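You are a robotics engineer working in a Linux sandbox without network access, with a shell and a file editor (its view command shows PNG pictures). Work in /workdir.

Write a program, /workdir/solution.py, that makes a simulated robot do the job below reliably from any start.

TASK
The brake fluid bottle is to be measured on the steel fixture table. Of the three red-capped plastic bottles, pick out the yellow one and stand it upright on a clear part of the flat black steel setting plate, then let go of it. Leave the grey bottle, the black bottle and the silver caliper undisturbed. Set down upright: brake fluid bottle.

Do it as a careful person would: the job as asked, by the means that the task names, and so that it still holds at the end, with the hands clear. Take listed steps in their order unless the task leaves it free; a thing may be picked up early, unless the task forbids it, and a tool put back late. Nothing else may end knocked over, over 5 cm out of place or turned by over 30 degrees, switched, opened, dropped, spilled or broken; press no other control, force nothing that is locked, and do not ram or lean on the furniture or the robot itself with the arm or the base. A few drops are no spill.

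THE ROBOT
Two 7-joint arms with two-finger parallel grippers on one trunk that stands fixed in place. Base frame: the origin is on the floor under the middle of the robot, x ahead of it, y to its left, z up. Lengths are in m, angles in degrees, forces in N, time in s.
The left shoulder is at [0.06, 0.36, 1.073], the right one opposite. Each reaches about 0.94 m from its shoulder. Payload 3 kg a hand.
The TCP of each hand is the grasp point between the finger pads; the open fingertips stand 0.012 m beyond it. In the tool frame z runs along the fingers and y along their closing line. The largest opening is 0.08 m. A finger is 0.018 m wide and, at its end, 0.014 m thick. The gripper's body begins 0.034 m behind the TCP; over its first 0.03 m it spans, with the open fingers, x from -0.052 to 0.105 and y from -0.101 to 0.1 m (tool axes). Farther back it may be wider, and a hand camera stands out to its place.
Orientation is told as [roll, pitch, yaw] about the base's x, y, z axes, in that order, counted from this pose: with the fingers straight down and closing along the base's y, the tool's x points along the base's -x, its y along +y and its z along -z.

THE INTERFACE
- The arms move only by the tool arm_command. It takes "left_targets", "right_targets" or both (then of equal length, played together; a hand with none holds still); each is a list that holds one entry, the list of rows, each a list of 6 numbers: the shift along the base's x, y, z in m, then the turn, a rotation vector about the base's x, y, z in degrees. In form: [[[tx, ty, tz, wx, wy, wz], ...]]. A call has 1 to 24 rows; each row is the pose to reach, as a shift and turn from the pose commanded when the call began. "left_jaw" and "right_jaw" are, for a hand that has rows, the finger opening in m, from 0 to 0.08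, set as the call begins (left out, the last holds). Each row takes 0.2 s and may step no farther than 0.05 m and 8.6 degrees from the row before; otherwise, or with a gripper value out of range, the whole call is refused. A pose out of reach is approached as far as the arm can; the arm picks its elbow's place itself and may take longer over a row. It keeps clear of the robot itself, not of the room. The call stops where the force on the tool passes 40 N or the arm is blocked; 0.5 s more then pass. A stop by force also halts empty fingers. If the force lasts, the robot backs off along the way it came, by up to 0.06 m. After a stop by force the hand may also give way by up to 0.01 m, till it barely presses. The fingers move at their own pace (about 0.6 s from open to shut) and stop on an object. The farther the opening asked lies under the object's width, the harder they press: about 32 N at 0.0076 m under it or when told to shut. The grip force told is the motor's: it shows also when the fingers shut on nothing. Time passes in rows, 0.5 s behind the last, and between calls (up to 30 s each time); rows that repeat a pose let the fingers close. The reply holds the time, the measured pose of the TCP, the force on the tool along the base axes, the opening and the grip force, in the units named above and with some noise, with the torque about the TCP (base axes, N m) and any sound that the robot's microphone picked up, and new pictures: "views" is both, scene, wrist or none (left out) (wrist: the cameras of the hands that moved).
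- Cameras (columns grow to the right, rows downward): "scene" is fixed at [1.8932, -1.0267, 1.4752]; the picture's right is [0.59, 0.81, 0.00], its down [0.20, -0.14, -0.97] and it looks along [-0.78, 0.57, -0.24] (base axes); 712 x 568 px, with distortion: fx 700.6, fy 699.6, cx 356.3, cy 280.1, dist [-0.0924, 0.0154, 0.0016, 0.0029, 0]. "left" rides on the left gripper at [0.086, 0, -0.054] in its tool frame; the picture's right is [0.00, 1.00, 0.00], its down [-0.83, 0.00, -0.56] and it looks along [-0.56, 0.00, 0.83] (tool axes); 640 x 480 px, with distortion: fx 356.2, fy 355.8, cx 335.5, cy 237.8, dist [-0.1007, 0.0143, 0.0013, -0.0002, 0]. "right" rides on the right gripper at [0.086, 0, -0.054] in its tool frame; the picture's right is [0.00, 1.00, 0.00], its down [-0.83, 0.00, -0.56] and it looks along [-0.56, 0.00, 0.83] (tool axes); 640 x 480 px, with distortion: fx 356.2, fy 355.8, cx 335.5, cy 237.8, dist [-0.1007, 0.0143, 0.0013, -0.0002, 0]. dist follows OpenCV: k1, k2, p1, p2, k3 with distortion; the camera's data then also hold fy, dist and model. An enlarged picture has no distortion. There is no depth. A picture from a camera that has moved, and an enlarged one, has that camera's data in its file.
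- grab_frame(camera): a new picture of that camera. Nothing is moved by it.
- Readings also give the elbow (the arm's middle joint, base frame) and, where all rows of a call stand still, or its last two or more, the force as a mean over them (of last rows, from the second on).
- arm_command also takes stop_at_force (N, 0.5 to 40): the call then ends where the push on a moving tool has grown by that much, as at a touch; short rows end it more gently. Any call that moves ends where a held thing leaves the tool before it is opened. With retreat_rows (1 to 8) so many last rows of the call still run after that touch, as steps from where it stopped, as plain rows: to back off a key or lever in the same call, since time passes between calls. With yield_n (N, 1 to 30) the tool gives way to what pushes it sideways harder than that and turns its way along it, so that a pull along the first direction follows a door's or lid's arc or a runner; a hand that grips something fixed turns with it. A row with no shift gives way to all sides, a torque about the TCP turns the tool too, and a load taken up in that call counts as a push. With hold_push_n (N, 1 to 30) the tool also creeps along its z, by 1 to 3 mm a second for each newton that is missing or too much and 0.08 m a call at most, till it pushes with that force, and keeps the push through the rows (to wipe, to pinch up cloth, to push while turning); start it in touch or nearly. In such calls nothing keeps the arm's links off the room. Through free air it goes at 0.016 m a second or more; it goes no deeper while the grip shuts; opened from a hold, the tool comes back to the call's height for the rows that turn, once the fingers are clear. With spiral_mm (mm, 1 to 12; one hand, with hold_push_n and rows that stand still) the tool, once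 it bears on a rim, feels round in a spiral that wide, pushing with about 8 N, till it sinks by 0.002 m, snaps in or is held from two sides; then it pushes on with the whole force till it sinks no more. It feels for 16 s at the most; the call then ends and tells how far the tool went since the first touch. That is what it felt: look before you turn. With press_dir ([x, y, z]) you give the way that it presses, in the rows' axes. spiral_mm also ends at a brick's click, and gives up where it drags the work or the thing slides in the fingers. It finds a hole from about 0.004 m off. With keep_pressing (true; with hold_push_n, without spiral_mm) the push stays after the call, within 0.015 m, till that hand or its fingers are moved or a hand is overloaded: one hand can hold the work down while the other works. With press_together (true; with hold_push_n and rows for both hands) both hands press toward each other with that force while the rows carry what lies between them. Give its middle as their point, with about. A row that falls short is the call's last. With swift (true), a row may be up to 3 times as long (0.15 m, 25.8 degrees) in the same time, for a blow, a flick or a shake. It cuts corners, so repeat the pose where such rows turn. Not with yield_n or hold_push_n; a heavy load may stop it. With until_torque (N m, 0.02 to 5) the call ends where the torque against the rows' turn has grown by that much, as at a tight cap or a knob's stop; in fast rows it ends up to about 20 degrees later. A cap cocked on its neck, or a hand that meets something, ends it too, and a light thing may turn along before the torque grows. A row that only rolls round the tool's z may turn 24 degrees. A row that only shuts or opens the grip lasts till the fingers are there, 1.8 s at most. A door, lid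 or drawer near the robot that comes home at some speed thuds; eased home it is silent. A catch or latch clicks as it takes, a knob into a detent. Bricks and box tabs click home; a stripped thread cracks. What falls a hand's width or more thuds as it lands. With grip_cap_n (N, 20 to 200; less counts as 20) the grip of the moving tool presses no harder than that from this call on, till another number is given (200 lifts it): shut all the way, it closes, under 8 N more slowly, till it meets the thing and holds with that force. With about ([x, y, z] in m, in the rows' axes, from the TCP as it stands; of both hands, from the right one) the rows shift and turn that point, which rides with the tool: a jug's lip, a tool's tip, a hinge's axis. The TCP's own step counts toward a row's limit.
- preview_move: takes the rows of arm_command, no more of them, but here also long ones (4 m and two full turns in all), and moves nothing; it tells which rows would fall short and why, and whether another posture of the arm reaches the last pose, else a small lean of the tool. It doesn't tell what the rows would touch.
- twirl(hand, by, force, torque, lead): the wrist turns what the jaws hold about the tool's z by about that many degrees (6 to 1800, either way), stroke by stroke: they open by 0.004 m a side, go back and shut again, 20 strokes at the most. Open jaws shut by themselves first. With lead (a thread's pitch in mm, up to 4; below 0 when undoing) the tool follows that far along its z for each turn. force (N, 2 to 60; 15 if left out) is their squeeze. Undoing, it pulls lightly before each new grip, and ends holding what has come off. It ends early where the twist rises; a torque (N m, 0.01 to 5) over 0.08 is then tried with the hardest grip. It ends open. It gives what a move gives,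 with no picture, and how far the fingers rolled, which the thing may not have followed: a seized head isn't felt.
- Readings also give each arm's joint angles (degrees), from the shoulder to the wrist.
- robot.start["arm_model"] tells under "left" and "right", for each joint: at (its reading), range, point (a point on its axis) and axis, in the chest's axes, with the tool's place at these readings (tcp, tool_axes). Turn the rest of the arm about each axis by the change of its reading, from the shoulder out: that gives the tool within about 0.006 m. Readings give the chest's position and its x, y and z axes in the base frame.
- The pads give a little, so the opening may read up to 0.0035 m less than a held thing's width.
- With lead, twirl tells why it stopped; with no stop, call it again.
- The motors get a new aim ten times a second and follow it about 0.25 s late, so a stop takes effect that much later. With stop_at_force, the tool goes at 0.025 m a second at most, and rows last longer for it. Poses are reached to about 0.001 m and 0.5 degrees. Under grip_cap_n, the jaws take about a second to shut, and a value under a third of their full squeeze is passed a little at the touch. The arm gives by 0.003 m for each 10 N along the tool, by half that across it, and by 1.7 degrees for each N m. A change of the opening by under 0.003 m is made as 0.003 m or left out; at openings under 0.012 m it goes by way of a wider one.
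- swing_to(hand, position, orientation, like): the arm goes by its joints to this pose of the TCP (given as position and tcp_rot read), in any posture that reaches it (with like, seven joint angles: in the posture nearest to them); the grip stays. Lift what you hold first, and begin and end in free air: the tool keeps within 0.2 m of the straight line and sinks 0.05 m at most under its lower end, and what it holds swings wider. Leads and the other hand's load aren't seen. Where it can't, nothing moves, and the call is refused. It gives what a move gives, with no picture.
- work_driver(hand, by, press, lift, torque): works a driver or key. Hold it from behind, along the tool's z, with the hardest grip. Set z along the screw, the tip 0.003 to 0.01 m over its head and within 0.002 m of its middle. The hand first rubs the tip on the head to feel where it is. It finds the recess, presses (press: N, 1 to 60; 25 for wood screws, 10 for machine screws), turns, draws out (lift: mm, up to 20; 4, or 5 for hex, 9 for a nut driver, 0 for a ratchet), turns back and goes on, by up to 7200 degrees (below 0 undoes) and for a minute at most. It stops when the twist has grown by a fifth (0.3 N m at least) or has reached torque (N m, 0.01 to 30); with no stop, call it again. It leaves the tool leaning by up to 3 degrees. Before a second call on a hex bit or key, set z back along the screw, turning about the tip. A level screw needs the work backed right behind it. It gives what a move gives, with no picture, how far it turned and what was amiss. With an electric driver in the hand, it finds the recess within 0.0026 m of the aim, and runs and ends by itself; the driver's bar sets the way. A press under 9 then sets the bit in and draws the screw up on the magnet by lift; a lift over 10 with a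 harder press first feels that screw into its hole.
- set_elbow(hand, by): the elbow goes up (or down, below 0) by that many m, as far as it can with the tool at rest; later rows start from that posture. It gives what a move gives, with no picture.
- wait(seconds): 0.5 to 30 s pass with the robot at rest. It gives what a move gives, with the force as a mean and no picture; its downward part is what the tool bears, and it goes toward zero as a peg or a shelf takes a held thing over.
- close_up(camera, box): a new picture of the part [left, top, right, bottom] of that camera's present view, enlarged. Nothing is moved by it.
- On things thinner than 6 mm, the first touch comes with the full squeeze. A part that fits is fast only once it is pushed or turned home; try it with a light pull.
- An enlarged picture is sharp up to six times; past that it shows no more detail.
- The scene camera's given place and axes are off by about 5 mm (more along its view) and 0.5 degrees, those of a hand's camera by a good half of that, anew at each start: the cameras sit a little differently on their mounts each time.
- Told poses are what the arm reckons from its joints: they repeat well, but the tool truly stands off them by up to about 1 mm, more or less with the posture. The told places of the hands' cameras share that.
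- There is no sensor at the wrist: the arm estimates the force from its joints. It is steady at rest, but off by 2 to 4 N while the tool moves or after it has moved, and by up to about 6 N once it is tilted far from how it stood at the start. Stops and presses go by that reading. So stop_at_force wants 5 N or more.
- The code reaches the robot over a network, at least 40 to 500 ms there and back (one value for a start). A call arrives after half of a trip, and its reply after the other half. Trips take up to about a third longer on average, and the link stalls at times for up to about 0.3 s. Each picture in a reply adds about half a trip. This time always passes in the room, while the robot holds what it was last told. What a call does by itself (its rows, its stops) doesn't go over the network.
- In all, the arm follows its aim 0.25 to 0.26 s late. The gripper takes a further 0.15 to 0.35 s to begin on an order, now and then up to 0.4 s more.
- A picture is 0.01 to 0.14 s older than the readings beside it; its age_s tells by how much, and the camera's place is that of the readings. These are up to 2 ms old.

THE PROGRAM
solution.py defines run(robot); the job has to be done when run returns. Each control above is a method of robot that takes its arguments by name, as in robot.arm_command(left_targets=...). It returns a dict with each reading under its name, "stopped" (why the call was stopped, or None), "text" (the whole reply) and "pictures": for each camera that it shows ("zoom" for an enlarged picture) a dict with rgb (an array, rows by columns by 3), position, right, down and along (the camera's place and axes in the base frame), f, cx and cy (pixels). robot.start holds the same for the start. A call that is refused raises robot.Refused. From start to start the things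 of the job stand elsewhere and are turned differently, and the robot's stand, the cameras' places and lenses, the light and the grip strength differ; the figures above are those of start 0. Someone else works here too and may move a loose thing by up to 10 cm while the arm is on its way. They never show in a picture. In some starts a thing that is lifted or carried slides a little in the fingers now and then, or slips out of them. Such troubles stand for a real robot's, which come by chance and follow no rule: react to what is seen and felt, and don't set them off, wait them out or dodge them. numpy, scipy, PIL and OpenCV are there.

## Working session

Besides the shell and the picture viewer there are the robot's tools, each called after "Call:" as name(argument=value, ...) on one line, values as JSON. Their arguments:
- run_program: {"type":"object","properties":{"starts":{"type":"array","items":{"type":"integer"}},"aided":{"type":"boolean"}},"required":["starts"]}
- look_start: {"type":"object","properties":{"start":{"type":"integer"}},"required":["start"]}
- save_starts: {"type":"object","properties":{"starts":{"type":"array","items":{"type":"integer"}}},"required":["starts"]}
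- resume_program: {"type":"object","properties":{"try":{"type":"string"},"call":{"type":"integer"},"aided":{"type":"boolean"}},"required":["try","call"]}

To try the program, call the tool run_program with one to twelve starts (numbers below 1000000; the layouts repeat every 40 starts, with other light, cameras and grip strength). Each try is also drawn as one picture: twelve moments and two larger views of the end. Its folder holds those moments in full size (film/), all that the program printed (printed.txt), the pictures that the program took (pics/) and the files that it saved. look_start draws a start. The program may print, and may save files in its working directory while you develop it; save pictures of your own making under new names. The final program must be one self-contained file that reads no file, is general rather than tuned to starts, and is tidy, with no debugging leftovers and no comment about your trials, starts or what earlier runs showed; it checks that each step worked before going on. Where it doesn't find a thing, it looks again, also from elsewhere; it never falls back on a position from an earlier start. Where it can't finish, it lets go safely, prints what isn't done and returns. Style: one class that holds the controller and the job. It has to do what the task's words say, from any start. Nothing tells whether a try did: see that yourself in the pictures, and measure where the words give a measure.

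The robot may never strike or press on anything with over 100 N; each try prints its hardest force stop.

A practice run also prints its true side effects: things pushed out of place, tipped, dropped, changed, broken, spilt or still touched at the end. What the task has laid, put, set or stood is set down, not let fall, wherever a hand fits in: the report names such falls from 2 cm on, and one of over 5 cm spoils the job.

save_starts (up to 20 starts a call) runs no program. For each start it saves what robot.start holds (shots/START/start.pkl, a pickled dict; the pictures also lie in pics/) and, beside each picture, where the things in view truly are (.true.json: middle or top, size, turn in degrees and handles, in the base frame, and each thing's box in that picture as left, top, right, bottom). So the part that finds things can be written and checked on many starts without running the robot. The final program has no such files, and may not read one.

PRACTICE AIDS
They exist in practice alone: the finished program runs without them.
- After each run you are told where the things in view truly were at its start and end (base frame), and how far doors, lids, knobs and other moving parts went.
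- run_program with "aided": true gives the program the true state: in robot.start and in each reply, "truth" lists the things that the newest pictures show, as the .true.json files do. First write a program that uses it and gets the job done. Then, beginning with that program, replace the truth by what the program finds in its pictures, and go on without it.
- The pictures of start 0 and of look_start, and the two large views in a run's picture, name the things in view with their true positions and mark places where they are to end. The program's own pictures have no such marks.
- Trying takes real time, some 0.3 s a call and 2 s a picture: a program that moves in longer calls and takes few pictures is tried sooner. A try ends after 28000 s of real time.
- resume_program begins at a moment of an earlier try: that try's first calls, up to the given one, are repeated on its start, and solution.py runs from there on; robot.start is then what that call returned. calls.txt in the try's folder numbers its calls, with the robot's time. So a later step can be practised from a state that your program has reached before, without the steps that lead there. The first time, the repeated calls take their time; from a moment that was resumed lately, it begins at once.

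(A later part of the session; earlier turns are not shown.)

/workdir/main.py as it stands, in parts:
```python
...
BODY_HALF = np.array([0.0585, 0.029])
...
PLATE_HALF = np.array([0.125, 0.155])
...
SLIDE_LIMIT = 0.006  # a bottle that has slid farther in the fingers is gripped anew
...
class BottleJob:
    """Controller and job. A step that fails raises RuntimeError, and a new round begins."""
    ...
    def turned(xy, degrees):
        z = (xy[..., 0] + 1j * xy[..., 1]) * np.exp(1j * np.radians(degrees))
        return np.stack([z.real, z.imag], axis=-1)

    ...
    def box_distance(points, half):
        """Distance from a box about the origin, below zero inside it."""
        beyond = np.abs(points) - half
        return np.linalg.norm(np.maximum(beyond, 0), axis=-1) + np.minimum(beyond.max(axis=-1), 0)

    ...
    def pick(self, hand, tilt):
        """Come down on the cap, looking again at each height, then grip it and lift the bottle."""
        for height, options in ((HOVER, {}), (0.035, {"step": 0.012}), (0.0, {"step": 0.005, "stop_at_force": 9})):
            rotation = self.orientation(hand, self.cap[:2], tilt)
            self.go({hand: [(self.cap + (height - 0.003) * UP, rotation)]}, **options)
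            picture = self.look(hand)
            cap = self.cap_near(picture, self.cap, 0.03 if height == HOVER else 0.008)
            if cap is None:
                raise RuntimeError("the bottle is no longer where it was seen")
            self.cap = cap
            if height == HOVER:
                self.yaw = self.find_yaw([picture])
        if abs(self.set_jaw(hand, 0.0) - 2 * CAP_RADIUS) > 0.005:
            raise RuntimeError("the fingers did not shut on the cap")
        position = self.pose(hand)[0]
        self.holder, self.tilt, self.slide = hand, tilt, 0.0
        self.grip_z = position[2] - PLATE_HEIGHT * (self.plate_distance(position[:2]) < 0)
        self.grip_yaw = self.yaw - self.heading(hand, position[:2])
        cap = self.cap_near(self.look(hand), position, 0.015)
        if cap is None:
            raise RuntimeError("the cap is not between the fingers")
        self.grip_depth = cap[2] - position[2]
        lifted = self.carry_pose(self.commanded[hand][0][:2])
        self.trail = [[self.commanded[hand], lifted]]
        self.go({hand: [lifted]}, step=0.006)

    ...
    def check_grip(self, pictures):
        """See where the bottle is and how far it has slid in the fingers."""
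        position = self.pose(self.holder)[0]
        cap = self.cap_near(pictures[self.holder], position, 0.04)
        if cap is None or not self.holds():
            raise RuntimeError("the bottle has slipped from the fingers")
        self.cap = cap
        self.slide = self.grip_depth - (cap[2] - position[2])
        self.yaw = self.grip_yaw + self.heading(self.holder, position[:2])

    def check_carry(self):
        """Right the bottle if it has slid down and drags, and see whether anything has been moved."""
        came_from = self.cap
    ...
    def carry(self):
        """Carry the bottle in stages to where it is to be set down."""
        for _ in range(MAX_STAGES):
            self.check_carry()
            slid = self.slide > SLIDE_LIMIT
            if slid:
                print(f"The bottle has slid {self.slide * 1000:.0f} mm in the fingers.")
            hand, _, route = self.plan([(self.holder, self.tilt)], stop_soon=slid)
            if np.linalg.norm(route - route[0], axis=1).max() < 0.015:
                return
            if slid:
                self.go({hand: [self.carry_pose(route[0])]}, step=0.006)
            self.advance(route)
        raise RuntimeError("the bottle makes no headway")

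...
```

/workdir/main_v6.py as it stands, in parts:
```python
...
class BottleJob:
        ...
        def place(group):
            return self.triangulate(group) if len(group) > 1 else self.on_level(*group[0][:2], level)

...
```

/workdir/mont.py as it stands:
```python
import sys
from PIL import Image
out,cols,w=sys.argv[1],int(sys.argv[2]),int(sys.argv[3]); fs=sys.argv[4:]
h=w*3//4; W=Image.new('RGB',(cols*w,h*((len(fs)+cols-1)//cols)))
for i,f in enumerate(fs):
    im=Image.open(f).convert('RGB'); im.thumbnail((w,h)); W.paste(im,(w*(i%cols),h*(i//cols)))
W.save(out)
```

```bash
cd /workdir && python - <<'E'
s=open('main.py').read()
def rep(a,b):
    global s
    assert s.count(a)==1,(s.count(a),a)
    s=s.replace(a,b)
rep('''            if slid:
                print(f"The bottle has slid {self.slide * 1000:.0f} mm in the fingers.")
''','')
rep('''        self.cap = cap
        self.slide = self.grip_depth - (cap[2] - position[2])
''','''        slide = self.grip_depth - (cap[2] - position[2])
        if slide > SLIDE_LIMIT >= self.slide:
            print("The bottle has slid in the fingers; it is set down at the next safe place.")
        self.cap, self.slide = cap, slide
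''')
open('main.py','w').write(s)
E
cp main.py solution.py; python -c "import solution"; python -m pyflakes solution.py 2>&1 | head; awk 'length>115' solution.py; wc -l solution.py; sed -n '/--- the job/,$p' solution.py
```

```text
python3.13: No module named pyflakes
823 solution.py
    # ------------------------------------------------------------------- the job

    def survey(self):
        """Find all things afresh, from more viewpoints where the first does not show them."""
        pictures = []
        for viewpoint in VIEWPOINTS:
            self.raise_hands(viewpoint)
            pictures += [self.look(hand) for hand in SIDE]
            self.plate = None
            if not self.find_bottles(pictures):
                missing = "no upright yellow bottle is to be seen"
            elif len(self.others) < 2 and viewpoint != VIEWPOINTS[-1]:
                missing = "another bottle is not to be seen"
            elif not self.find_plate(pictures):
                missing = "the setting plate is not to be seen"
            else:
                self.find_bottles(pictures)  # more exactly, now that the plate is known
                self.find_clutter(pictures)
                self.find_table_edge(pictures)
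                return
        raise RuntimeError(missing)

    def stands_on_plate(self):
        outline = self.footprint(self.cap[:2], self.yaw)
        return (self.plate_distance(outline).max() < 0
                and self.sample(self.clutter_distances(), outline).min() > 0.003
                and abs(self.cap[2] - CAP_LEVEL - PLATE_HEIGHT - self.table_z) < 0.025)

    def cap_near(self, picture, place, within):
        caps = [cap for cap, _ in self.caps_in(picture) if np.linalg.norm(cap - place) < within]
        return min(caps, key=lambda cap: np.linalg.norm(cap - place), default=None)

    def pick(self, hand, tilt):
        """Come down on the cap, looking again at each height, then grip it and lift the bottle."""
        for height, options in ((HOVER, {}), (0.035, {"step": 0.012}), (0.0, {"step": 0.005, "stop_at_force": 9})):
            rotation = self.orientation(hand, self.cap[:2], tilt)
            self.go({hand: [(self.cap + (height - 0.003) * UP, rotation)]}, **options)
            picture = self.look(hand)
            cap = self.cap_near(picture, self.cap, 0.03 if height == HOVER else 0.008)
            if cap is None:
                raise RuntimeError("the bottle is no longer where it was seen")
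            self.cap = cap
            if height == HOVER:
                self.yaw = self.find_yaw([picture])
        if abs(self.set_jaw(hand, 0.0) - 2 * CAP_RADIUS) > 0.005:
            raise RuntimeError("the fingers did not shut on the cap")
        position = self.pose(hand)[0]
        self.holder, self.tilt, self.slide = hand, tilt, 0.0
        self.grip_z = position[2] - PLATE_HEIGHT * (self.plate_distance(position[:2]) < 0)
        self.grip_yaw = self.yaw - self.heading(hand, position[:2])
        cap = self.cap_near(self.look(hand), position, 0.015)
        if cap is None:
            raise RuntimeError("the cap is not between the fingers")
        self.grip_depth = cap[2] - position[2]
        lifted = self.carry_pose(self.commanded[hand][0][:2])
        self.trail = [[self.commanded[hand], lifted]]
        self.go({hand: [lifted]}, step=0.006)

    def gap_to_plate(self, xy):
        """From the plate to the foot of the bottle, were it held over this place."""
        return self.plate_distance(self.footprint(xy, self.grip_yaw + self.heading(self.holder, xy))).min()

    def over_rim(self, xy):
        return self.gap_to_plate(xy) < 0 and self.plate_distance(xy) > -0.02

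    def carry_pose(self, xy):
        """The pose that holds the bottle just over the table, or over the plate when near it."""
        step_up = np.interp(self.gap_to_plate(xy), [0.02, 0.045], [PLATE_HEIGHT, 0.0])
        z = self.grip_z + self.slide + CARRY_LIFT + step_up
        return np.append(xy, z), self.orientation(self.holder, xy, self.tilt)

    def holds(self):
        return abs(self.readings[f"{self.holder}_finger_gap"] - 2 * CAP_RADIUS) < 0.012

    def check_grip(self, pictures):
        """See where the bottle is and how far it has slid in the fingers."""
        position = self.pose(self.holder)[0]
        cap = self.cap_near(pictures[self.holder], position, 0.04)
        if cap is None or not self.holds():
            raise RuntimeError("the bottle has slipped from the fingers")
        slide = self.grip_depth - (cap[2] - position[2])
        if slide > SLIDE_LIMIT >= self.slide:
            print("The bottle has slid in the fingers; it is set down at the next safe place.")
        self.cap, self.slide = cap, slide
        self.yaw = self.grip_yaw + self.heading(self.holder, position[:2])

    def check_carry(self):
        """Right the bottle if it has slid down and drags, and see whether anything has been moved."""
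        came_from = self.cap
        for _ in range(3):
            self.rest()
            pictures = {hand: self.look(hand) for hand in SIDE}
            self.check_grip(pictures)
            lag = self.find_lag(pictures.values(), came_from)
            if self.slide < SLIDE_LIMIT or np.linalg.norm(lag) < LEAN_LIMIT:
                break
            self.go(self.shifted(self.holder, lag), step=0.006)
        self.cap[:2] = self.commanded[self.holder][0][:2]
        self.follow_others(pictures.values())
        self.find_plate(pictures.values())
        self.find_clutter([pictures[self.holder]])

    def carry(self):
        """Carry the bottle in stages to where it is to be set down."""
        for _ in range(MAX_STAGES):
            self.check_carry()
            slid = self.slide > SLIDE_LIMIT
            hand, _, route = self.plan([(self.holder, self.tilt)], stop_soon=slid)
            if np.linalg.norm(route - route[0], axis=1).max() < 0.015:
                return
            if slid:
                self.go({hand: [self.carry_pose(route[0])]}, step=0.006)
            self.advance(route)
        raise RuntimeError("the bottle makes no headway")

    def advance(self, route):
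        """Go one stage along the route, without halting over the plate's rim; stop if the load changes."""
        hand = self.holder
        along = np.cumsum(np.linalg.norm(np.diff(route, axis=0), axis=1))
        stage = along[-1] / np.ceil(along[-1] / STAGE_LENGTH)
        poses = [self.commanded[hand]]
        for xy, distance in zip(route[1:], along):
            poses.append(self.carry_pose(xy))
            if distance >= stage and not self.over_rim(xy):
                break
        self.move({hand: poses}, step=0.012, stop_at_force=5)
        reached = np.argmin([np.linalg.norm(position - self.pose(hand)[0]) for position, _ in poses])
        self.trail.append(poses[:reached + 1])

    def set_down(self):
        """Lower the bottle; tell whether what is under it has taken its weight."""
        hand = self.holder
        hanging = self.load(hand)
        for _ in range(4):
            depth = self.commanded[hand][0][2] - (self.grip_z - 0.006)
            self.move(self.shifted(hand, -depth * UP), step=0.0025, stop_at_force=6)
            touch = self.pose(hand)[0][2]
            self.move(self.shifted(hand, -0.003 * UP))
            relief = hanging - self.load(hand)
            if not self.holds() or relief > 5 or touch - self.pose(hand)[0][2] < 0.001:
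                return True
        return False

    def let_go(self):
        """Set down what is held, here or else farther back along its way, and open the fingers."""
        while self.trail and self.holds():
            if not self.over_rim(self.pose(self.holder)[0][:2]) and self.set_down():
                break
            self.go({self.holder: self.trail.pop()[::-1]}, step=0.006)
        self.holder, self.trail = None, []
        for hand in SIDE:
            if self.readings[f"{hand}_finger_gap"] < OPEN - 0.005 and self.set_jaw(hand, OPEN) < OPEN - 0.005:
                raise RuntimeError(f"the {hand} fingers did not open")

    def run(self):
        trouble, setbacks = "the rounds are used up", 0
        for rounds_left in range(MAX_ROUNDS, -1, -1):
            try:
                self.let_go()
                self.survey()
                if self.stands_on_plate():
                    print("Done: the brake fluid bottle stands upright on a clear part of the plate.")
                    return
                if rounds_left:
                    hand, tilt, _ = self.plan([(hand, tilt) for hand in SIDE for tilt in TILTS])
                    self.pick(hand, tilt)
                    setbacks = 0
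                    self.carry()
            except (RuntimeError, self.robot.Refused) as error:
                trouble, setbacks = str(error), setbacks + 1
                if setbacks > MAX_SETBACKS:
                    break
                print(f"Starting over: {trouble}")
        try:
            self.let_go()
            self.raise_hands(VIEWPOINTS[0])
        except (RuntimeError, self.robot.Refused) as error:
            print(f"The hands are not clear: {error}")
        print(f"Not done: the brake fluid bottle is not known to stand on the plate ({trouble}).")


def run(robot):
    BottleJob(robot).run()
```

Call:
run_program(starts=[20,21,22,23,24,25,26,27,28,29])

```text
start 20: the program ran to its end; ended at 166 s after 72 calls; force stops 0; side effects: none; picture: runs/012_start20/film.png
truly, at the start (base frame, m): brake fluid bottle middle [0.836, 0.487, 1.011], turned -84.0 degrees; steel setting plate middle [0.919, -0.273, 0.909], turned -4.0 degrees; lid middle [0.852, 0.01, 1.115], turned 0.0 degrees; motor oil bottle middle [0.852, 0.01, 1.011], turned 0.0 degrees; lid middle [0.852, 0.15, 1.115], turned 0.0 degrees
truly, at the end (base frame, m): brake fluid bottle middle [0.9, -0.219, 1.029], turned -147.0 degrees; steel setting plate middle [0.919, -0.273, 0.909], turned -4.0 degrees
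truly, parts that move: fixture test button slides from 0 (shut) to 5 (open) mm: -0 at the start, -0 to -0 on the way, -0 at the end; fixture power switch turns from 0 (shut) to 90 (open) degrees: 0 at the start, 0 to 0 on the way, 0 at the end; caliper slide slides from 0 (shut) to 140 (open) mm: 0 at the start, 0 to 0 on the way, 0 at the end
Done: the brake fluid bottle stands upright on a clear part of the plate.

start 21: the program ran to its end; ended at 86 s after 44 calls; force stops 0; side effects: none; picture: runs/012_start21/film.png
truly, at the start (base frame, m): brake fluid bottle middle [0.58, 0.311, 1.011], turned 132.0 degrees; steel setting plate middle [0.767, -0.242, 0.909], turned -4.0 degrees; lid middle [0.58, 0.311, 1.115], turned 131.0 degrees; lid middle [0.7, 0.181, 1.115], turned 0.0 degrees; lid middle [0.7, 0.041, 1.115], turned 0.0 degrees; motor oil bottle middle [0.7, 0.181, 1.011], turned 0.0 degrees; caliper slide middle [0.751, -0.308, 0.923], slid to 0.0 (shut 0.0, open 0.14); motor oil bottle middle [0.7, 0.041, 1.011], turned 0.0 degrees; vernier caliper middle [0.853, -0.261, 0.92], turned 29.0 degrees
truly, at the end (base frame, m): brake fluid bottle middle [0.717, -0.178, 1.029], turned 97.0 degrees; steel setting plate middle [0.767, -0.242, 0.909], turned -4.0 degrees
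truly, parts that move: caliper slide slides from 0 (shut) to 140 (open) mm: 0 at the start, 0 to 0 on the way, 0 at the end
Done: the brake fluid bottle stands upright on a clear part of the plate.

start 22: the program ran to its end; ended at 96 s after 48 calls; force stops 0; side effects: none; picture: runs/012_start22/film.png
truly, at the start (base frame, m): brake fluid bottle middle [0.493, 0.353, 1.011], turned -178.0 degrees; steel setting plate middle [0.658, -0.273, 0.909], turned -4.0 degrees; lid middle [0.493, 0.353, 1.115], turned -178.0 degrees; lid middle [0.591, 0.15, 1.115], turned 0.0 degrees; lid middle [0.591, 0.01, 1.115], turned 0.0 degrees; motor oil bottle middle [0.591, 0.01, 1.011], turned 0.0 degrees; motor oil bottle middle [0.591, 0.15, 1.011], turned 0.0 degrees; vernier caliper middle [0.744, -0.292, 0.92], turned 29.0 degrees; caliper slide middle [0.642, -0.339, 0.923], slid to 0.0 (shut 0.0, open 0.14)
truly, at the end (base frame, m): brake fluid bottle middle [0.646, -0.206, 1.029], turned 144.0 degrees; steel setting plate middle [0.658, -0.273, 0.909], turned -4.0 degrees
truly, parts that move: caliper slide slides from 0 (shut) to 140 (open) mm: 0 at the start, 0 to 0 on the way, 0 at the end
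Done: the brake fluid bottle stands upright on a clear part of the plate.

start 23: the program ran to its end; ended at 148 s after 68 calls; force stops 0; side effects: none; picture: runs/012_start23/film.png
truly, at the start (base frame, m): brake fluid bottle middle [0.732, 0.172, 1.011], turned -38.0 degrees; steel setting plate middle [0.767, -0.469, 0.909], turned -4.0 degrees; lid middle [0.7, -0.187, 1.115], turned 0.0 degrees; motor oil bottle middle [0.7, -0.187, 1.011], turned 0.0 degrees; lid middle [0.7, -0.047, 1.115], turned 0.0 degrees
truly, at the end (base frame, m): brake fluid bottle middle [0.732, -0.406, 1.029], turned -89.0 degrees; steel setting plate middle [0.767, -0.469, 0.909], turned -4.0 degrees
truly, parts that move: caliper slide slides from 0 (shut) to 140 (open) mm: 0 at the start, 0 to 0 on the way, 0 at the end
The bottle has slid in the fingers; it is set down at the next safe place.
Done: the brake fluid bottle stands upright on a clear part of the plate.

start 24: the program ran to its end; ended at 103 s after 48 calls; force stops 0; side effects: none; picture: runs/012_start24/film.png
truly, at the start (base frame, m): brake fluid bottle middle [0.625, 0.392, 1.011], turned -137.0 degrees; steel setting plate middle [0.767, -0.206, 0.909], turned -4.0 degrees; lid middle [0.625, 0.392, 1.115], turned -137.0 degrees; lid middle [0.7, 0.217, 1.115], turned 0.0 degrees; lid middle [0.7, 0.077, 1.115], turned 0.0 degrees; motor oil bottle middle [0.7, 0.217, 1.011], turned 0.0 degrees; motor oil bottle middle [0.7, 0.077, 1.011], turned 0.0 degrees; caliper slide middle [0.751, -0.272, 0.923], slid to 0.0 (shut 0.0, open 0.14); vernier caliper middle [0.853, -0.225, 0.92], turned 29.0 degrees
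truly, at the end (base frame, m): brake fluid bottle middle [0.747, -0.127, 1.029], turned 179.0 degrees; steel setting plate middle [0.767, -0.206, 0.909], turned -4.0 degrees
truly, parts that move: caliper slide slides from 0 (shut) to 140 (open) mm: 0 at the start, 0 to 0 on the way, 0 at the end; fixture power switch turns from 0 (shut) to 90 (open) degrees: 0 at the start, 0 to 0 on the way, 0 at the end; fixture test button slides from 0 (shut) to 5 (open) mm: -0 at the start, -0 to -0 on the way, -0 at the end
Done: the brake fluid bottle stands upright on a clear part of the plate.

start 25: the program ran to its end; ended at 107 s after 52 calls; force stops 0; side effects: none; picture: runs/012_start25/film.png
truly, at the start (base frame, m): brake fluid bottle middle [0.502, 0.107, 1.011], turned 8.0 degrees; steel setting plate middle [0.717, -0.407, 0.909], turned -4.0 degrees; lid middle [0.65, 0.016, 1.115], turned 0.0 degrees; lid middle [0.502, 0.107, 1.115], turned 8.0 degrees; motor oil bottle middle [0.65, 0.016, 1.011], turned 0.0 degrees; lid middle [0.65, -0.124, 1.115], turned 0.0 degrees; motor oil bottle middle [0.65, -0.124, 1.011], turned 0.0 degrees; caliper slide middle [0.701, -0.473, 0.923], slid to 0.0 (shut 0.0, open 0.14); vernier caliper middle [0.803, -0.426, 0.92], turned 29.0 degrees
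truly, at the end (base frame, m): brake fluid bottle middle [0.699, -0.34, 1.029], turned -32.0 degrees; steel setting plate middle [0.717, -0.407, 0.909], turned -4.0 degrees
truly, parts that move: caliper slide slides from 0 (shut) to 140 (open) mm: 0 at the start, 0 to 0 on the way, 0 at the end
Done: the brake fluid bottle stands upright on a clear part of the plate.

start 26: the program ran to its end; ended at 77 s after 40 calls; force stops 0; side effects: none; picture: runs/012_start26/film.png
truly, at the start (base frame, m): brake fluid bottle middle [0.737, 0.065, 1.011], turned 126.0 degrees; steel setting plate middle [0.613, -0.373, 0.909], turned -4.0 degrees; lid middle [0.546, 0.05, 1.115], turned 0.0 degrees; lid middle [0.737, 0.065, 1.115], turned 125.0 degrees; lid middle [0.546, -0.09, 1.115], turned 0.0 degrees; caliper slide middle [0.597, -0.439, 0.923], slid to 0.0 (shut 0.0, open 0.14); vernier caliper middle [0.699, -0.392, 0.92], turned 29.0 degrees; motor oil bottle middle [0.546, 0.05, 1.011], turned 0.0 degrees; motor oil bottle middle [0.546, -0.09, 1.011], turned 0.0 degrees
truly, at the end (base frame, m): brake fluid bottle middle [0.567, -0.31, 1.029], turned 101.0 degrees; steel setting plate middle [0.613, -0.373, 0.909], turned -4.0 degrees
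truly, parts that move: caliper slide slides from 0 (shut) to 140 (open) mm: 0 at the start, 0 to 0 on the way, 0 at the end
Done: the brake fluid bottle stands upright on a clear part of the plate.

start 27: the program ran to its end; ended at 226 s after 137 calls; force stops 0; side effects: none; picture: runs/012_start27/film.png
truly, at the start (base frame, m): brake fluid bottle middle [0.895, 0.238, 1.011], turned -20.0 degrees; steel setting plate middle [0.717, -0.36, 0.909], turned -4.0 degrees; lid middle [0.65, 0.063, 1.115], turned 0.0 degrees; motor oil bottle middle [0.65, 0.063, 1.011], turned 0.0 degrees; lid middle [0.65, -0.077, 1.115], turned 0.0 degrees; lid middle [0.895, 0.238, 1.115], turned -20.0 degrees; motor oil bottle middle [0.65, -0.077, 1.011], turned 0.0 degrees; caliper slide middle [0.701, -0.426, 0.923], slid to 0.0 (shut 0.0, open 0.14); vernier caliper middle [0.803, -0.379, 0.92], turned 29.0 degrees
truly, at the end (base frame, m): brake fluid bottle middle [0.689, -0.301, 1.029], turned -60.0 degrees; steel setting plate middle [0.717, -0.36, 0.909], turned -4.0 degrees
truly, parts that move: caliper slide slides from 0 (shut) to 140 (open) mm: 0 at the start, 0 to 0 on the way, 0 at the end; fixture power switch turns from 0 (shut) to 90 (open) degrees: 0 at the start, 0 to 0 on the way, 0 at the end; arbor press lever turns from 0 (shut) to 85 (open) degrees: -0 at the start, -0 to -0 on the way, -0 at the end; fixture test button slides from 0 (shut) to 5 (open) mm: -0 at the start, -0 to -0 on the way, -0 at the end; arbor press ram slides from 0 (shut) to 42 (open) mm: -0 at the start, -0 to -0 on the way, -0 at the end
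The bottle has slid in the fingers; it is set down at the next safe place.
The bottle has slid in the fingers; it is set down at the next safe place.
The bottle has slid in the fingers; it is set down at the next safe place.
Done: the brake fluid bottle stands upright on a clear part of the plate.

start 28: the program ran to its end; ended at 145 s after 72 calls; force stops 0; side effects: none; picture: runs/012_start28/film.png
truly, at the start (base frame, m): brake fluid bottle middle [0.831, 0.337, 1.011], turned -34.0 degrees; steel setting plate middle [0.817, -0.423, 0.909], turned -4.0 degrees; lid middle [0.831, 0.337, 1.115], turned -34.0 degrees; lid middle [0.75, -0.14, 1.115], turned 0.0 degrees; lid middle [0.75, 0.0, 1.115], turned 0.0 degrees; motor oil bottle middle [0.75, -0.14, 1.011], turned 0.0 degrees; motor oil bottle middle [0.75, 0.0, 1.011], turned 0.0 degrees; caliper slide middle [0.801, -0.489, 0.923], slid to 0.0 (shut 0.0, open 0.14)
truly, at the end (base frame, m): brake fluid bottle middle [0.773, -0.371, 1.029], turned -92.0 degrees; steel setting plate middle [0.817, -0.423, 0.909], turned -4.0 degrees
truly, parts that move: caliper slide slides from 0 (shut) to 140 (open) mm: 0 at the start, 0 to 0 on the way, 0 at the end
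Done: the brake fluid bottle stands upright on a clear part of the plate.

start 29: the program ran to its end; ended at 86 s after 44 calls; force stops 0; side effects: none; picture: runs/012_start29/film.png
truly, at the start (base frame, m): brake fluid bottle middle [0.565, 0.359, 1.011], turned 120.0 degrees; steel setting plate middle [0.717, -0.238, 0.909], turned -4.0 degrees; lid middle [0.565, 0.359, 1.115], turned 120.0 degrees; lid middle [0.65, 0.184, 1.115], turned 0.0 degrees; lid middle [0.65, 0.044, 1.115], turned 0.0 degrees; motor oil bottle middle [0.65, 0.184, 1.011], turned 0.0 degrees; motor oil bottle middle [0.65, 0.044, 1.011], turned 0.0 degrees; caliper slide middle [0.701, -0.304, 0.923], slid to 0.0 (shut 0.0, open 0.14); vernier caliper middle [0.803, -0.257, 0.92], turned 29.0 degrees
truly, at the end (base frame, m): brake fluid bottle middle [0.671, -0.179, 1.029], turned 76.0 degrees; steel setting plate middle [0.717, -0.238, 0.909], turned -4.0 degrees
truly, parts that move: caliper slide slides from 0 (shut) to 140 (open) mm: 0 at the start, 0 to 0 on the way, 0 at the end
Done: the brake fluid bottle stands upright on a clear part of the plate.
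```

```bash
cd /workdir && ls runs/012_start20/film; python mont.py m.png 5 320 $(for d in runs/012_start*; do ls $d/pics/*_right.png | tail -1; done); cat > margin.py <<'E'
import sys,numpy as np
from main import *
J=BottleJob.__new__(BottleJob)
for l in sys.stdin:
    s,x,y,a,px,py=map(float,l.split())
    c=np.array([x,y])+J.turned(np.array([[1,1],[1,-1],[-1,1],[-1,-1]])*BODY_HALF,a)
    print(int(s),'box corners inside plate rim by mm:',round(-1e3*J.box_distance(J.turned(c-[px,py],4),PLATE_HALF).max()))
E
python margin.py <<'E'
20 .9 -.219 -147 .919 -.273
21 .717 -.178 97 .767 -.242
22 .646 -.206 144 .658 -.273
23 .732 -.406 -89 .767 -.469
24 .747 -.127 179 .767 -.206
25 .699 -.34 -32 .717 -.407
26 .567 -.31 101 .613 -.373
27 .689 -.301 -60 .717 -.36
28 .773 -.371 -92 .817 -.423
29 .671 -.179 76 .717 -.238
E
```

```text
00_0s.png
01_18s.png
02_29s.png
03_40s.png
04_62s.png
05_84s.png
06_95s.png
07_111s.png
08_124s.png
09_135s.png
10_154s.png
11_166s.png
20 box corners inside plate rim by mm: 38
21 box corners inside plate rim by mm: 31
22 box corners inside plate rim by mm: 33
23 box corners inside plate rim by mm: 34
24 box corners inside plate rim by mm: 40
25 box corners inside plate rim by mm: 36
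26 box corners inside plate rim by mm: 31
27 box corners inside plate rim by mm: 33
28 box corners inside plate rim by mm: 46
29 box corners inside plate rim by mm: 36
```

View /workdir/m.png

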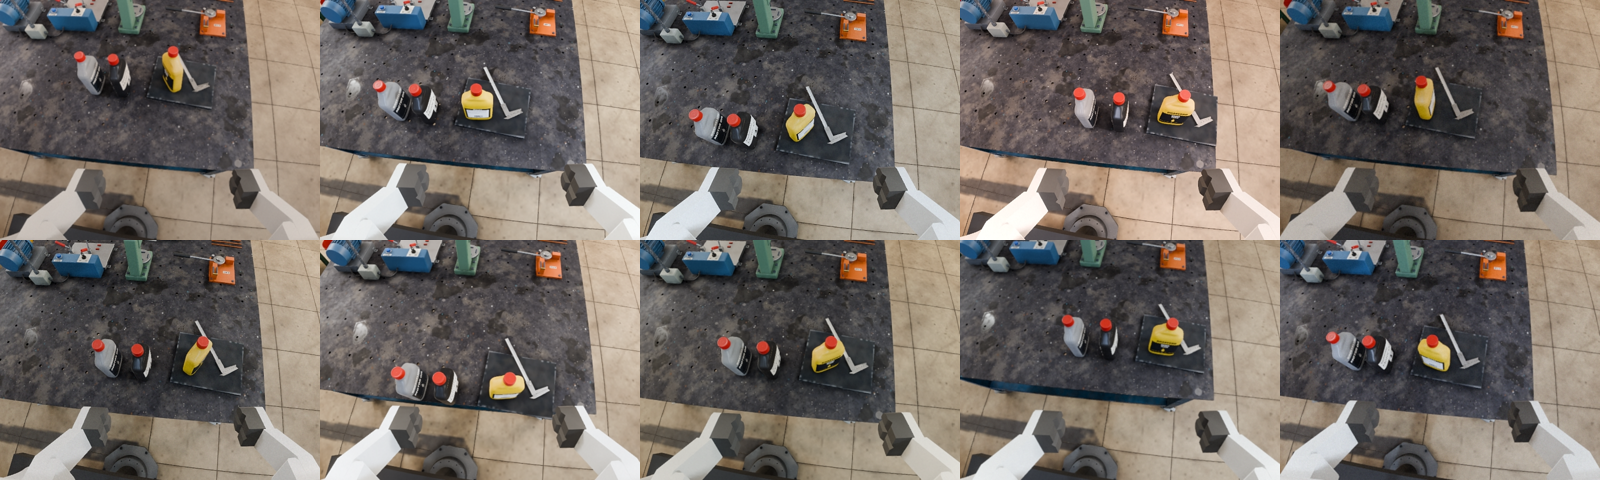

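View /workdir/runs/012_start20/film.png

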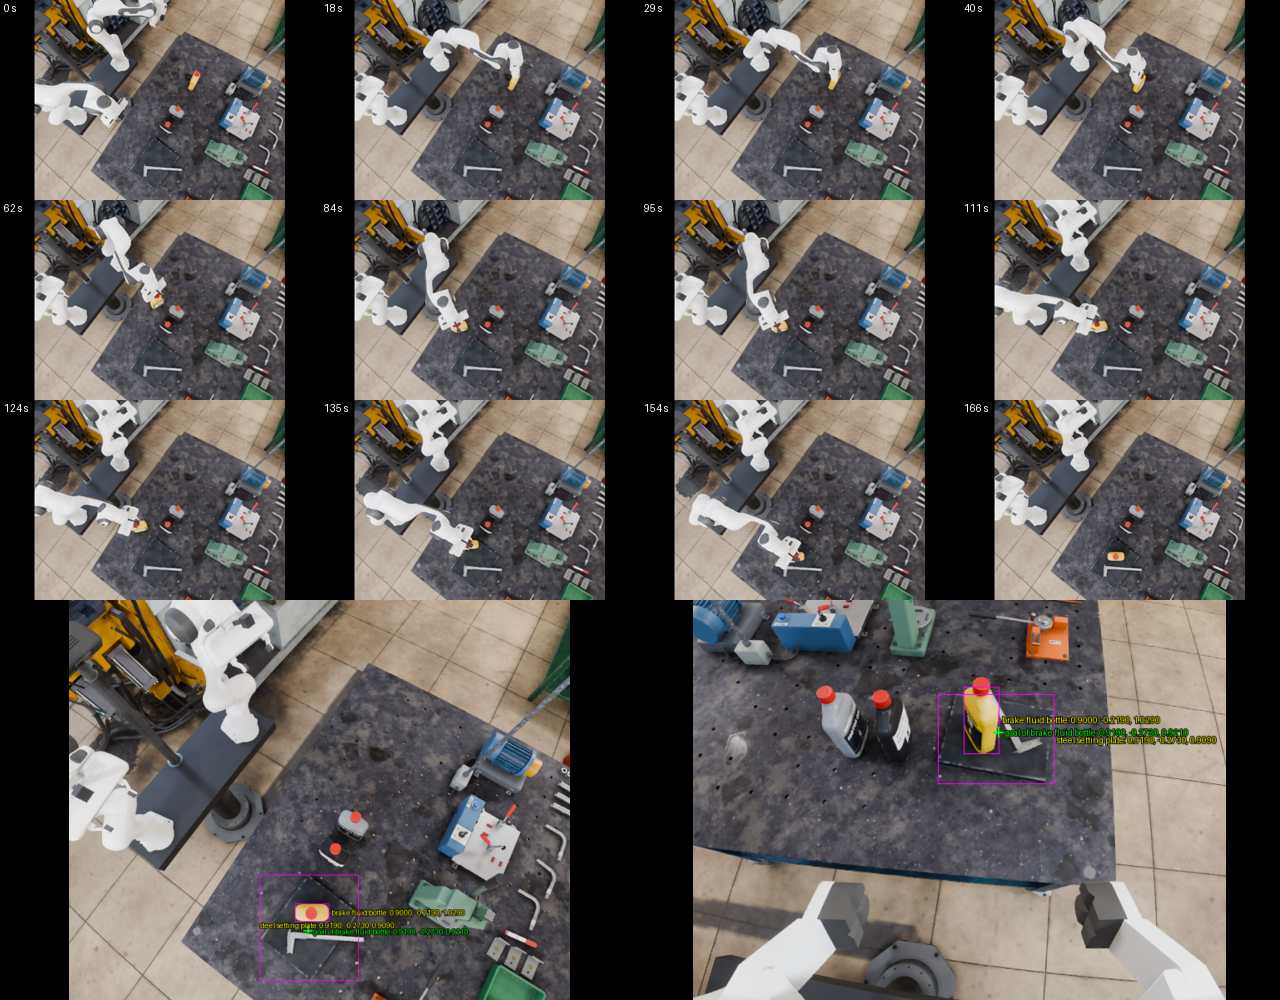

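Call:
run_program(starts=[30,31,32,33,34,35,36,37,38,39])

```text
start 30: the program ran to its end; ended at 33 s after 17 calls; force stops 0; side effects: none; picture: runs/013_start30/film.png
truly, at the start (base frame, m): brake fluid bottle middle [0.977, 0.303, 1.011], turned 0.0 degrees; steel setting plate middle [0.812, -0.323, 0.909], turned -4.0 degrees; lid middle [0.744, -0.04, 1.115], turned 0.0 degrees; lid middle [0.744, 0.1, 1.115], turned 0.0 degrees; motor oil bottle middle [0.744, -0.04, 1.011], turned 0.0 degrees; motor oil bottle middle [0.744, 0.1, 1.011], turned 0.0 degrees; caliper slide middle [0.796, -0.389, 0.923], slid to 0.0 (shut 0.0, open 0.14); vernier caliper middle [0.898, -0.342, 0.92], turned 29.0 degrees
truly, at the end (base frame, m): brake fluid bottle middle [0.977, 0.303, 1.011], turned 0.0 degrees; steel setting plate middle [0.812, -0.323, 0.909], turned -4.0 degrees
truly, parts that move: caliper slide slides from 0 (shut) to 140 (open) mm: 0 at the start, 0 to 0 on the way, 0 at the end
Starting over: no arm has a way from the bottle to the plate
Starting over: no arm has a way from the bottle to the plate
Starting over: no arm has a way from the bottle to the plate
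Starting over: no arm has a way from the bottle to the plate
Not done: the brake fluid bottle is not known to stand on the plate (no arm has a way from the bottle to the plate).

start 31: the program ran to its end; ended at 109 s after 44 calls; force stops 0; side effects: none; picture: runs/013_start31/film.png
truly, at the start (base frame, m): brake fluid bottle middle [0.554, 0.203, 1.011], turned 27.0 degrees; steel setting plate middle [0.767, -0.405, 0.909], turned -4.0 degrees; lid middle [0.554, 0.203, 1.115], turned 27.0 degrees; lid middle [0.7, 0.017, 1.115], turned 0.0 degrees; lid middle [0.7, -0.123, 1.115], turned 0.0 degrees; motor oil bottle middle [0.7, 0.017, 1.011], turned 0.0 degrees; motor oil bottle middle [0.7, -0.123, 1.011], turned 0.0 degrees; caliper slide middle [0.751, -0.471, 0.923], slid to 0.0 (shut 0.0, open 0.14); vernier caliper middle [0.853, -0.424, 0.92], turned 29.0 degrees
truly, at the end (base frame, m): brake fluid bottle middle [0.75, -0.33, 1.029], turned -23.0 degrees; steel setting plate middle [0.767, -0.405, 0.909], turned -4.0 degrees
truly, parts that move: caliper slide slides from 0 (shut) to 140 (open) mm: 0 at the start, 0 to 0 on the way, 0 at the end
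Done: the brake fluid bottle stands upright on a clear part of the plate.

start 32: the program ran to its end; ended at 102 s after 52 calls; force stops 0; side effects: none; picture: runs/013_start32/film.png
truly, at the start (base frame, m): brake fluid bottle middle [0.537, 0.521, 1.011], turned 119.0 degrees; steel setting plate middle [0.569, -0.273, 0.909], turned -4.0 degrees; lid middle [0.537, 0.521, 1.115], turned 119.0 degrees; motor oil bottle middle [0.502, 0.01, 1.011], turned 0.0 degrees; lid middle [0.502, 0.15, 1.115], turned 0.0 degrees; motor oil bottle middle [0.502, 0.15, 1.011], turned 0.0 degrees; vernier caliper middle [0.655, -0.292, 0.92], turned 29.0 degrees; caliper slide middle [0.553, -0.339, 0.923], slid to 0.0 (shut 0.0, open 0.14)
truly, at the end (base frame, m): brake fluid bottle middle [0.551, -0.221, 1.029], turned 56.0 degrees; steel setting plate middle [0.569, -0.273, 0.909], turned -4.0 degrees; lid middle [0.551, -0.221, 1.133], turned 56.0 degrees
truly, parts that move: caliper slide slides from 0 (shut) to 140 (open) mm: 0 at the start, 0 to 0 on the way, 0 at the end
Done: the brake fluid bottle stands upright on a clear part of the plate.

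start 33: the program ran to its end; ended at 108 s after 48 calls; force stops 0; side effects: none; picture: runs/013_start33/film.png
truly, at the start (base frame, m): brake fluid bottle middle [0.583, 0.419, 1.011], turned -20.0 degrees; steel setting plate middle [0.717, -0.177, 0.909], turned -4.0 degrees; lid middle [0.583, 0.419, 1.115], turned -20.0 degrees; lid middle [0.65, 0.246, 1.115], turned 0.0 degrees; lid middle [0.65, 0.106, 1.115], turned 0.0 degrees; motor oil bottle middle [0.65, 0.246, 1.011], turned 0.0 degrees; motor oil bottle middle [0.65, 0.106, 1.011], turned 0.0 degrees; caliper slide middle [0.701, -0.243, 0.923], slid to 0.0 (shut 0.0, open 0.14); vernier caliper middle [0.803, -0.196, 0.92], turned 29.0 degrees
truly, at the end (base frame, m): brake fluid bottle middle [0.68, -0.12, 1.029], turned -61.0 degrees; steel setting plate middle [0.717, -0.177, 0.909], turned -4.0 degrees
truly, parts that move: caliper slide slides from 0 (shut) to 140 (open) mm: 0 at the start, 0 to 0 on the way, 0 at the end; fixture power switch turns from 0 (shut) to 90 (open) degrees: 0 at the start, 0 to 0 on the way, 0 at the end; fixture test button slides from 0 (shut) to 5 (open) mm: -0 at the start, -0 to -0 on the way, -0 at the end; arbor press lever turns from 0 (shut) to 85 (open) degrees: -0 at the start, -0 to -0 on the way, -0 at the end
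Done: the brake fluid bottle stands upright on a clear part of the plate.

start 34: the program ran to its end; ended at 109 s after 48 calls; force stops 0; side effects: none; picture: runs/013_start34/film.png
truly, at the start (base frame, m): brake fluid bottle middle [0.603, 0.417, 1.011], turned -148.0 degrees; steel setting plate middle [0.649, -0.323, 0.909], turned -4.0 degrees; lid middle [0.581, 0.1, 1.115], turned 0.0 degrees; lid middle [0.603, 0.417, 1.115], turned -148.0 degrees; motor oil bottle middle [0.581, 0.1, 1.011], turned 0.0 degrees; lid middle [0.581, -0.04, 1.115], turned 0.0 degrees; motor oil bottle middle [0.581, -0.04, 1.011], turned 0.0 degrees; vernier caliper middle [0.735, -0.342, 0.92], turned 29.0 degrees; caliper slide middle [0.633, -0.389, 0.923], slid to 0.0 (shut 0.0, open 0.14)
truly, at the end (base frame, m): brake fluid bottle middle [0.637, -0.255, 1.029], turned 167.0 degrees; steel setting plate middle [0.649, -0.323, 0.909], turned -4.0 degrees
truly, parts that move: caliper slide slides from 0 (shut) to 140 (open) mm: 0 at the start, 0 to 0 on the way, 0 at the end; fixture power switch turns from 0 (shut) to 90 (open) degrees: 0 at the start, 0 to 0 on the way, 0 at the end
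Done: the brake fluid bottle stands upright on a clear part of the plate.

start 35: the program ran to its end; ended at 154 s after 76 calls; force stops 0; side effects: none; picture: runs/013_start35/film.png
truly, at the start (base frame, m): brake fluid bottle middle [0.82, 0.431, 1.011], turned 86.0 degrees; steel setting plate middle [0.817, -0.371, 0.909], turned -4.0 degrees; lid middle [0.75, -0.088, 1.115], turned 0.0 degrees; lid middle [0.75, 0.052, 1.115], turned 0.0 degrees; motor oil bottle middle [0.75, -0.088, 1.011], turned 0.0 degrees; lid middle [0.82, 0.431, 1.115], turned 86.0 degrees; motor oil bottle middle [0.75, 0.052, 1.011], turned 0.0 degrees
truly, at the end (base frame, m): brake fluid bottle middle [0.801, -0.311, 1.029], turned 22.0 degrees; steel setting plate middle [0.817, -0.371, 0.909], turned -4.0 degrees
truly, parts that move: caliper slide slides from 0 (shut) to 140 (open) mm: 0 at the start, 0 to 0 on the way, 0 at the end
Done: the brake fluid bottle stands upright on a clear part of the plate.

start 36: the program ran to its end; ended at 94 s after 48 calls; force stops 0; side effects: none; picture: runs/013_start36/film.png
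truly, at the start (base frame, m): brake fluid bottle middle [0.673, 0.413, 1.011], turned -167.0 degrees; steel setting plate middle [0.767, -0.14, 0.909], turned -4.0 degrees; lid middle [0.673, 0.413, 1.115], turned -167.0 degrees; lid middle [0.7, 0.282, 1.115], turned 0.0 degrees; lid middle [0.7, 0.142, 1.115], turned 0.0 degrees; motor oil bottle middle [0.7, 0.282, 1.011], turned 0.0 degrees; caliper slide middle [0.751, -0.206, 0.923], slid to 0.0 (shut 0.0, open 0.14); vernier caliper middle [0.853, -0.159, 0.92], turned 29.0 degrees; motor oil bottle middle [0.7, 0.142, 1.011], turned 0.0 degrees
truly, at the end (base frame, m): brake fluid bottle middle [0.745, -0.07, 1.029], turned 156.0 degrees; steel setting plate middle [0.767, -0.14, 0.909], turned -4.0 degrees
truly, parts that move: caliper slide slides from 0 (shut) to 140 (open) mm: 0 at the start, 0 to 0 on the way, 0 at the end; fixture power switch turns from 0 (shut) to 90 (open) degrees: 0 at the start, 0 to 0 on the way, 0 at the end; fixture test button slides from 0 (shut) to 5 (open) mm: -0 at the start, -0 to -0 on the way, -0 at the end; arbor press lever turns from 0 (shut) to 85 (open) degrees: -0 at the start, -0 to -0 on the way, -0 at the end
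Done: the brake fluid bottle stands upright on a clear part of the plate.

start 37: the program ran to its end; ended at 208 s after 120 calls; force stops 0; side effects: none; picture: runs/013_start37/film.png
truly, at the start (base frame, m): brake fluid bottle middle [0.564, 0.035, 1.011], turned 81.0 degrees; steel setting plate middle [0.767, -0.534, 0.909], turned -4.0 degrees; lid middle [0.564, 0.035, 1.115], turned 81.0 degrees; lid middle [0.7, -0.112, 1.115], turned 0.0 degrees; lid middle [0.7, -0.252, 1.115], turned 0.0 degrees; motor oil bottle middle [0.7, -0.112, 1.011], turned 0.0 degrees; motor oil bottle middle [0.7, -0.252, 1.011], turned 0.0 degrees; caliper slide middle [0.751, -0.6, 0.923], slid to 0.0 (shut 0.0, open 0.14)
truly, at the end (base frame, m): brake fluid bottle middle [0.58, -0.484, 1.012], turned 30.0 degrees; steel setting plate middle [0.767, -0.534, 0.909], turned -4.0 degrees
truly, parts that move: caliper slide slides from 0 (shut) to 140 (open) mm: 0 at the start, 0 to 0 on the way, 0 at the end
Starting over: the bottle has slipped from the fingers
Starting over: the bottle has slipped from the fingers
Starting over: the bottle has slipped from the fingers
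Starting over: the bottle is no longer where it was seen
Starting over: the bottle is no longer where it was seen
Starting over: the bottle is no longer where it was seen
Not done: the brake fluid bottle is not known to stand on the plate (the bottle is no longer where it was seen).

start 38: the program ran to its end; ended at 116 s after 52 calls; force stops 0; side effects: none; picture: runs/013_start38/film.png
truly, at the start (base frame, m): brake fluid bottle middle [0.495, 0.237, 1.011], turned -126.0 degrees; steel setting plate middle [0.678, -0.323, 0.909], turned -4.0 degrees; lid middle [0.495, 0.237, 1.115], turned -126.0 degrees; lid middle [0.611, 0.1, 1.115], turned 0.0 degrees; motor oil bottle middle [0.611, 0.1, 1.011], turned 0.0 degrees; lid middle [0.611, -0.04, 1.115], turned 0.0 degrees; caliper slide middle [0.662, -0.389, 0.923], slid to 0.0 (shut 0.0, open 0.14); vernier caliper middle [0.764, -0.342, 0.92], turned 29.0 degrees; motor oil bottle middle [0.611, -0.04, 1.011], turned 0.0 degrees
truly, at the end (base frame, m): brake fluid bottle middle [0.673, -0.256, 1.029], turned -159.0 degrees; steel setting plate middle [0.678, -0.323, 0.909], turned -4.0 degrees
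truly, parts that move: caliper slide slides from 0 (shut) to 140 (open) mm: 0 at the start, 0 to 0 on the way, 0 at the end; fixture power switch turns from 0 (shut) to 90 (open) degrees: 0 at the start, 0 to 0 on the way, 0 at the end
Done: the brake fluid bottle stands upright on a clear part of the plate.

start 39: the program ran to its end; ended at 141 s after 68 calls; force stops 0; side effects: none; picture: runs/013_start39/film.png
truly, at the start (base frame, m): brake fluid bottle middle [0.783, 0.345, 1.011], turned -157.0 degrees; steel setting plate middle [0.717, -0.388, 0.909], turned -4.0 degrees; lid middle [0.65, 0.034, 1.115], turned 0.0 degrees; lid middle [0.65, -0.106, 1.115], turned 0.0 degrees; motor oil bottle middle [0.65, 0.034, 1.011], turned 0.0 degrees; lid middle [0.783, 0.345, 1.115], turned -157.0 degrees; motor oil bottle middle [0.65, -0.106, 1.011], turned 0.0 degrees; caliper slide middle [0.701, -0.454, 0.923], slid to 0.0 (shut 0.0, open 0.14); vernier caliper middle [0.803, -0.407, 0.92], turned 29.0 degrees
truly, at the end (base frame, m): brake fluid bottle middle [0.705, -0.323, 1.029], turned 156.0 degrees; steel setting plate middle [0.717, -0.388, 0.909], turned -4.0 degrees
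truly, parts that move: caliper slide slides from 0 (shut) to 140 (open) mm: 0 at the start, 0 to 0 on the way, 0 at the end; fixture power switch turns from 0 (shut) to 90 (open) degrees: 0 at the start, 0 to 0 on the way, 0 at the end; fixture test button slides from 0 (shut) to 5 (open) mm: -0 at the start, -0 to -0 on the way, -0 at the end; arbor press lever turns from 0 (shut) to 85 (open) degrees: -0 at the start, -0 to -0 on the way, -0 at the end
Done: the brake fluid bottle stands upright on a clear part of the plate.
```

```bash
cd /workdir && cp main.py main_v12.py; ls runs/013_start37/pics/*right.png | xargs -n1 basename | tr '\n' ' '; f=($(ls runs/013_start37/pics/*right.png)); python mont.py m.png 3 520 ${f[10]} ${f[11]} ${f[-3]} ${f[-2]} ${f[-1]} $(ls runs/013_start30/pics/*left.png | tail -1)
```

```text
000_right.png 005_right.png 008_right.png 010_right.png 012_right.png 015_right.png 019_right.png 024_right.png 029_right.png 034_right.png 039_right.png 052_right.png 055_right.png 057_right.png 059_right.png 062_right.png 066_right.png 076_right.png 079_right.png 081_right.png 083_right.png 086_right.png 090_right.png 095_right.png 105_right.png 107_right.png 110_right.png 112_right.png 115_right.png 118_right.png 120_right.png 122_right.png 125_right.png 128_right.png 130_right.png 132_right.png 135_right.png 138_right.png 140_right.png 142_right.png 
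```

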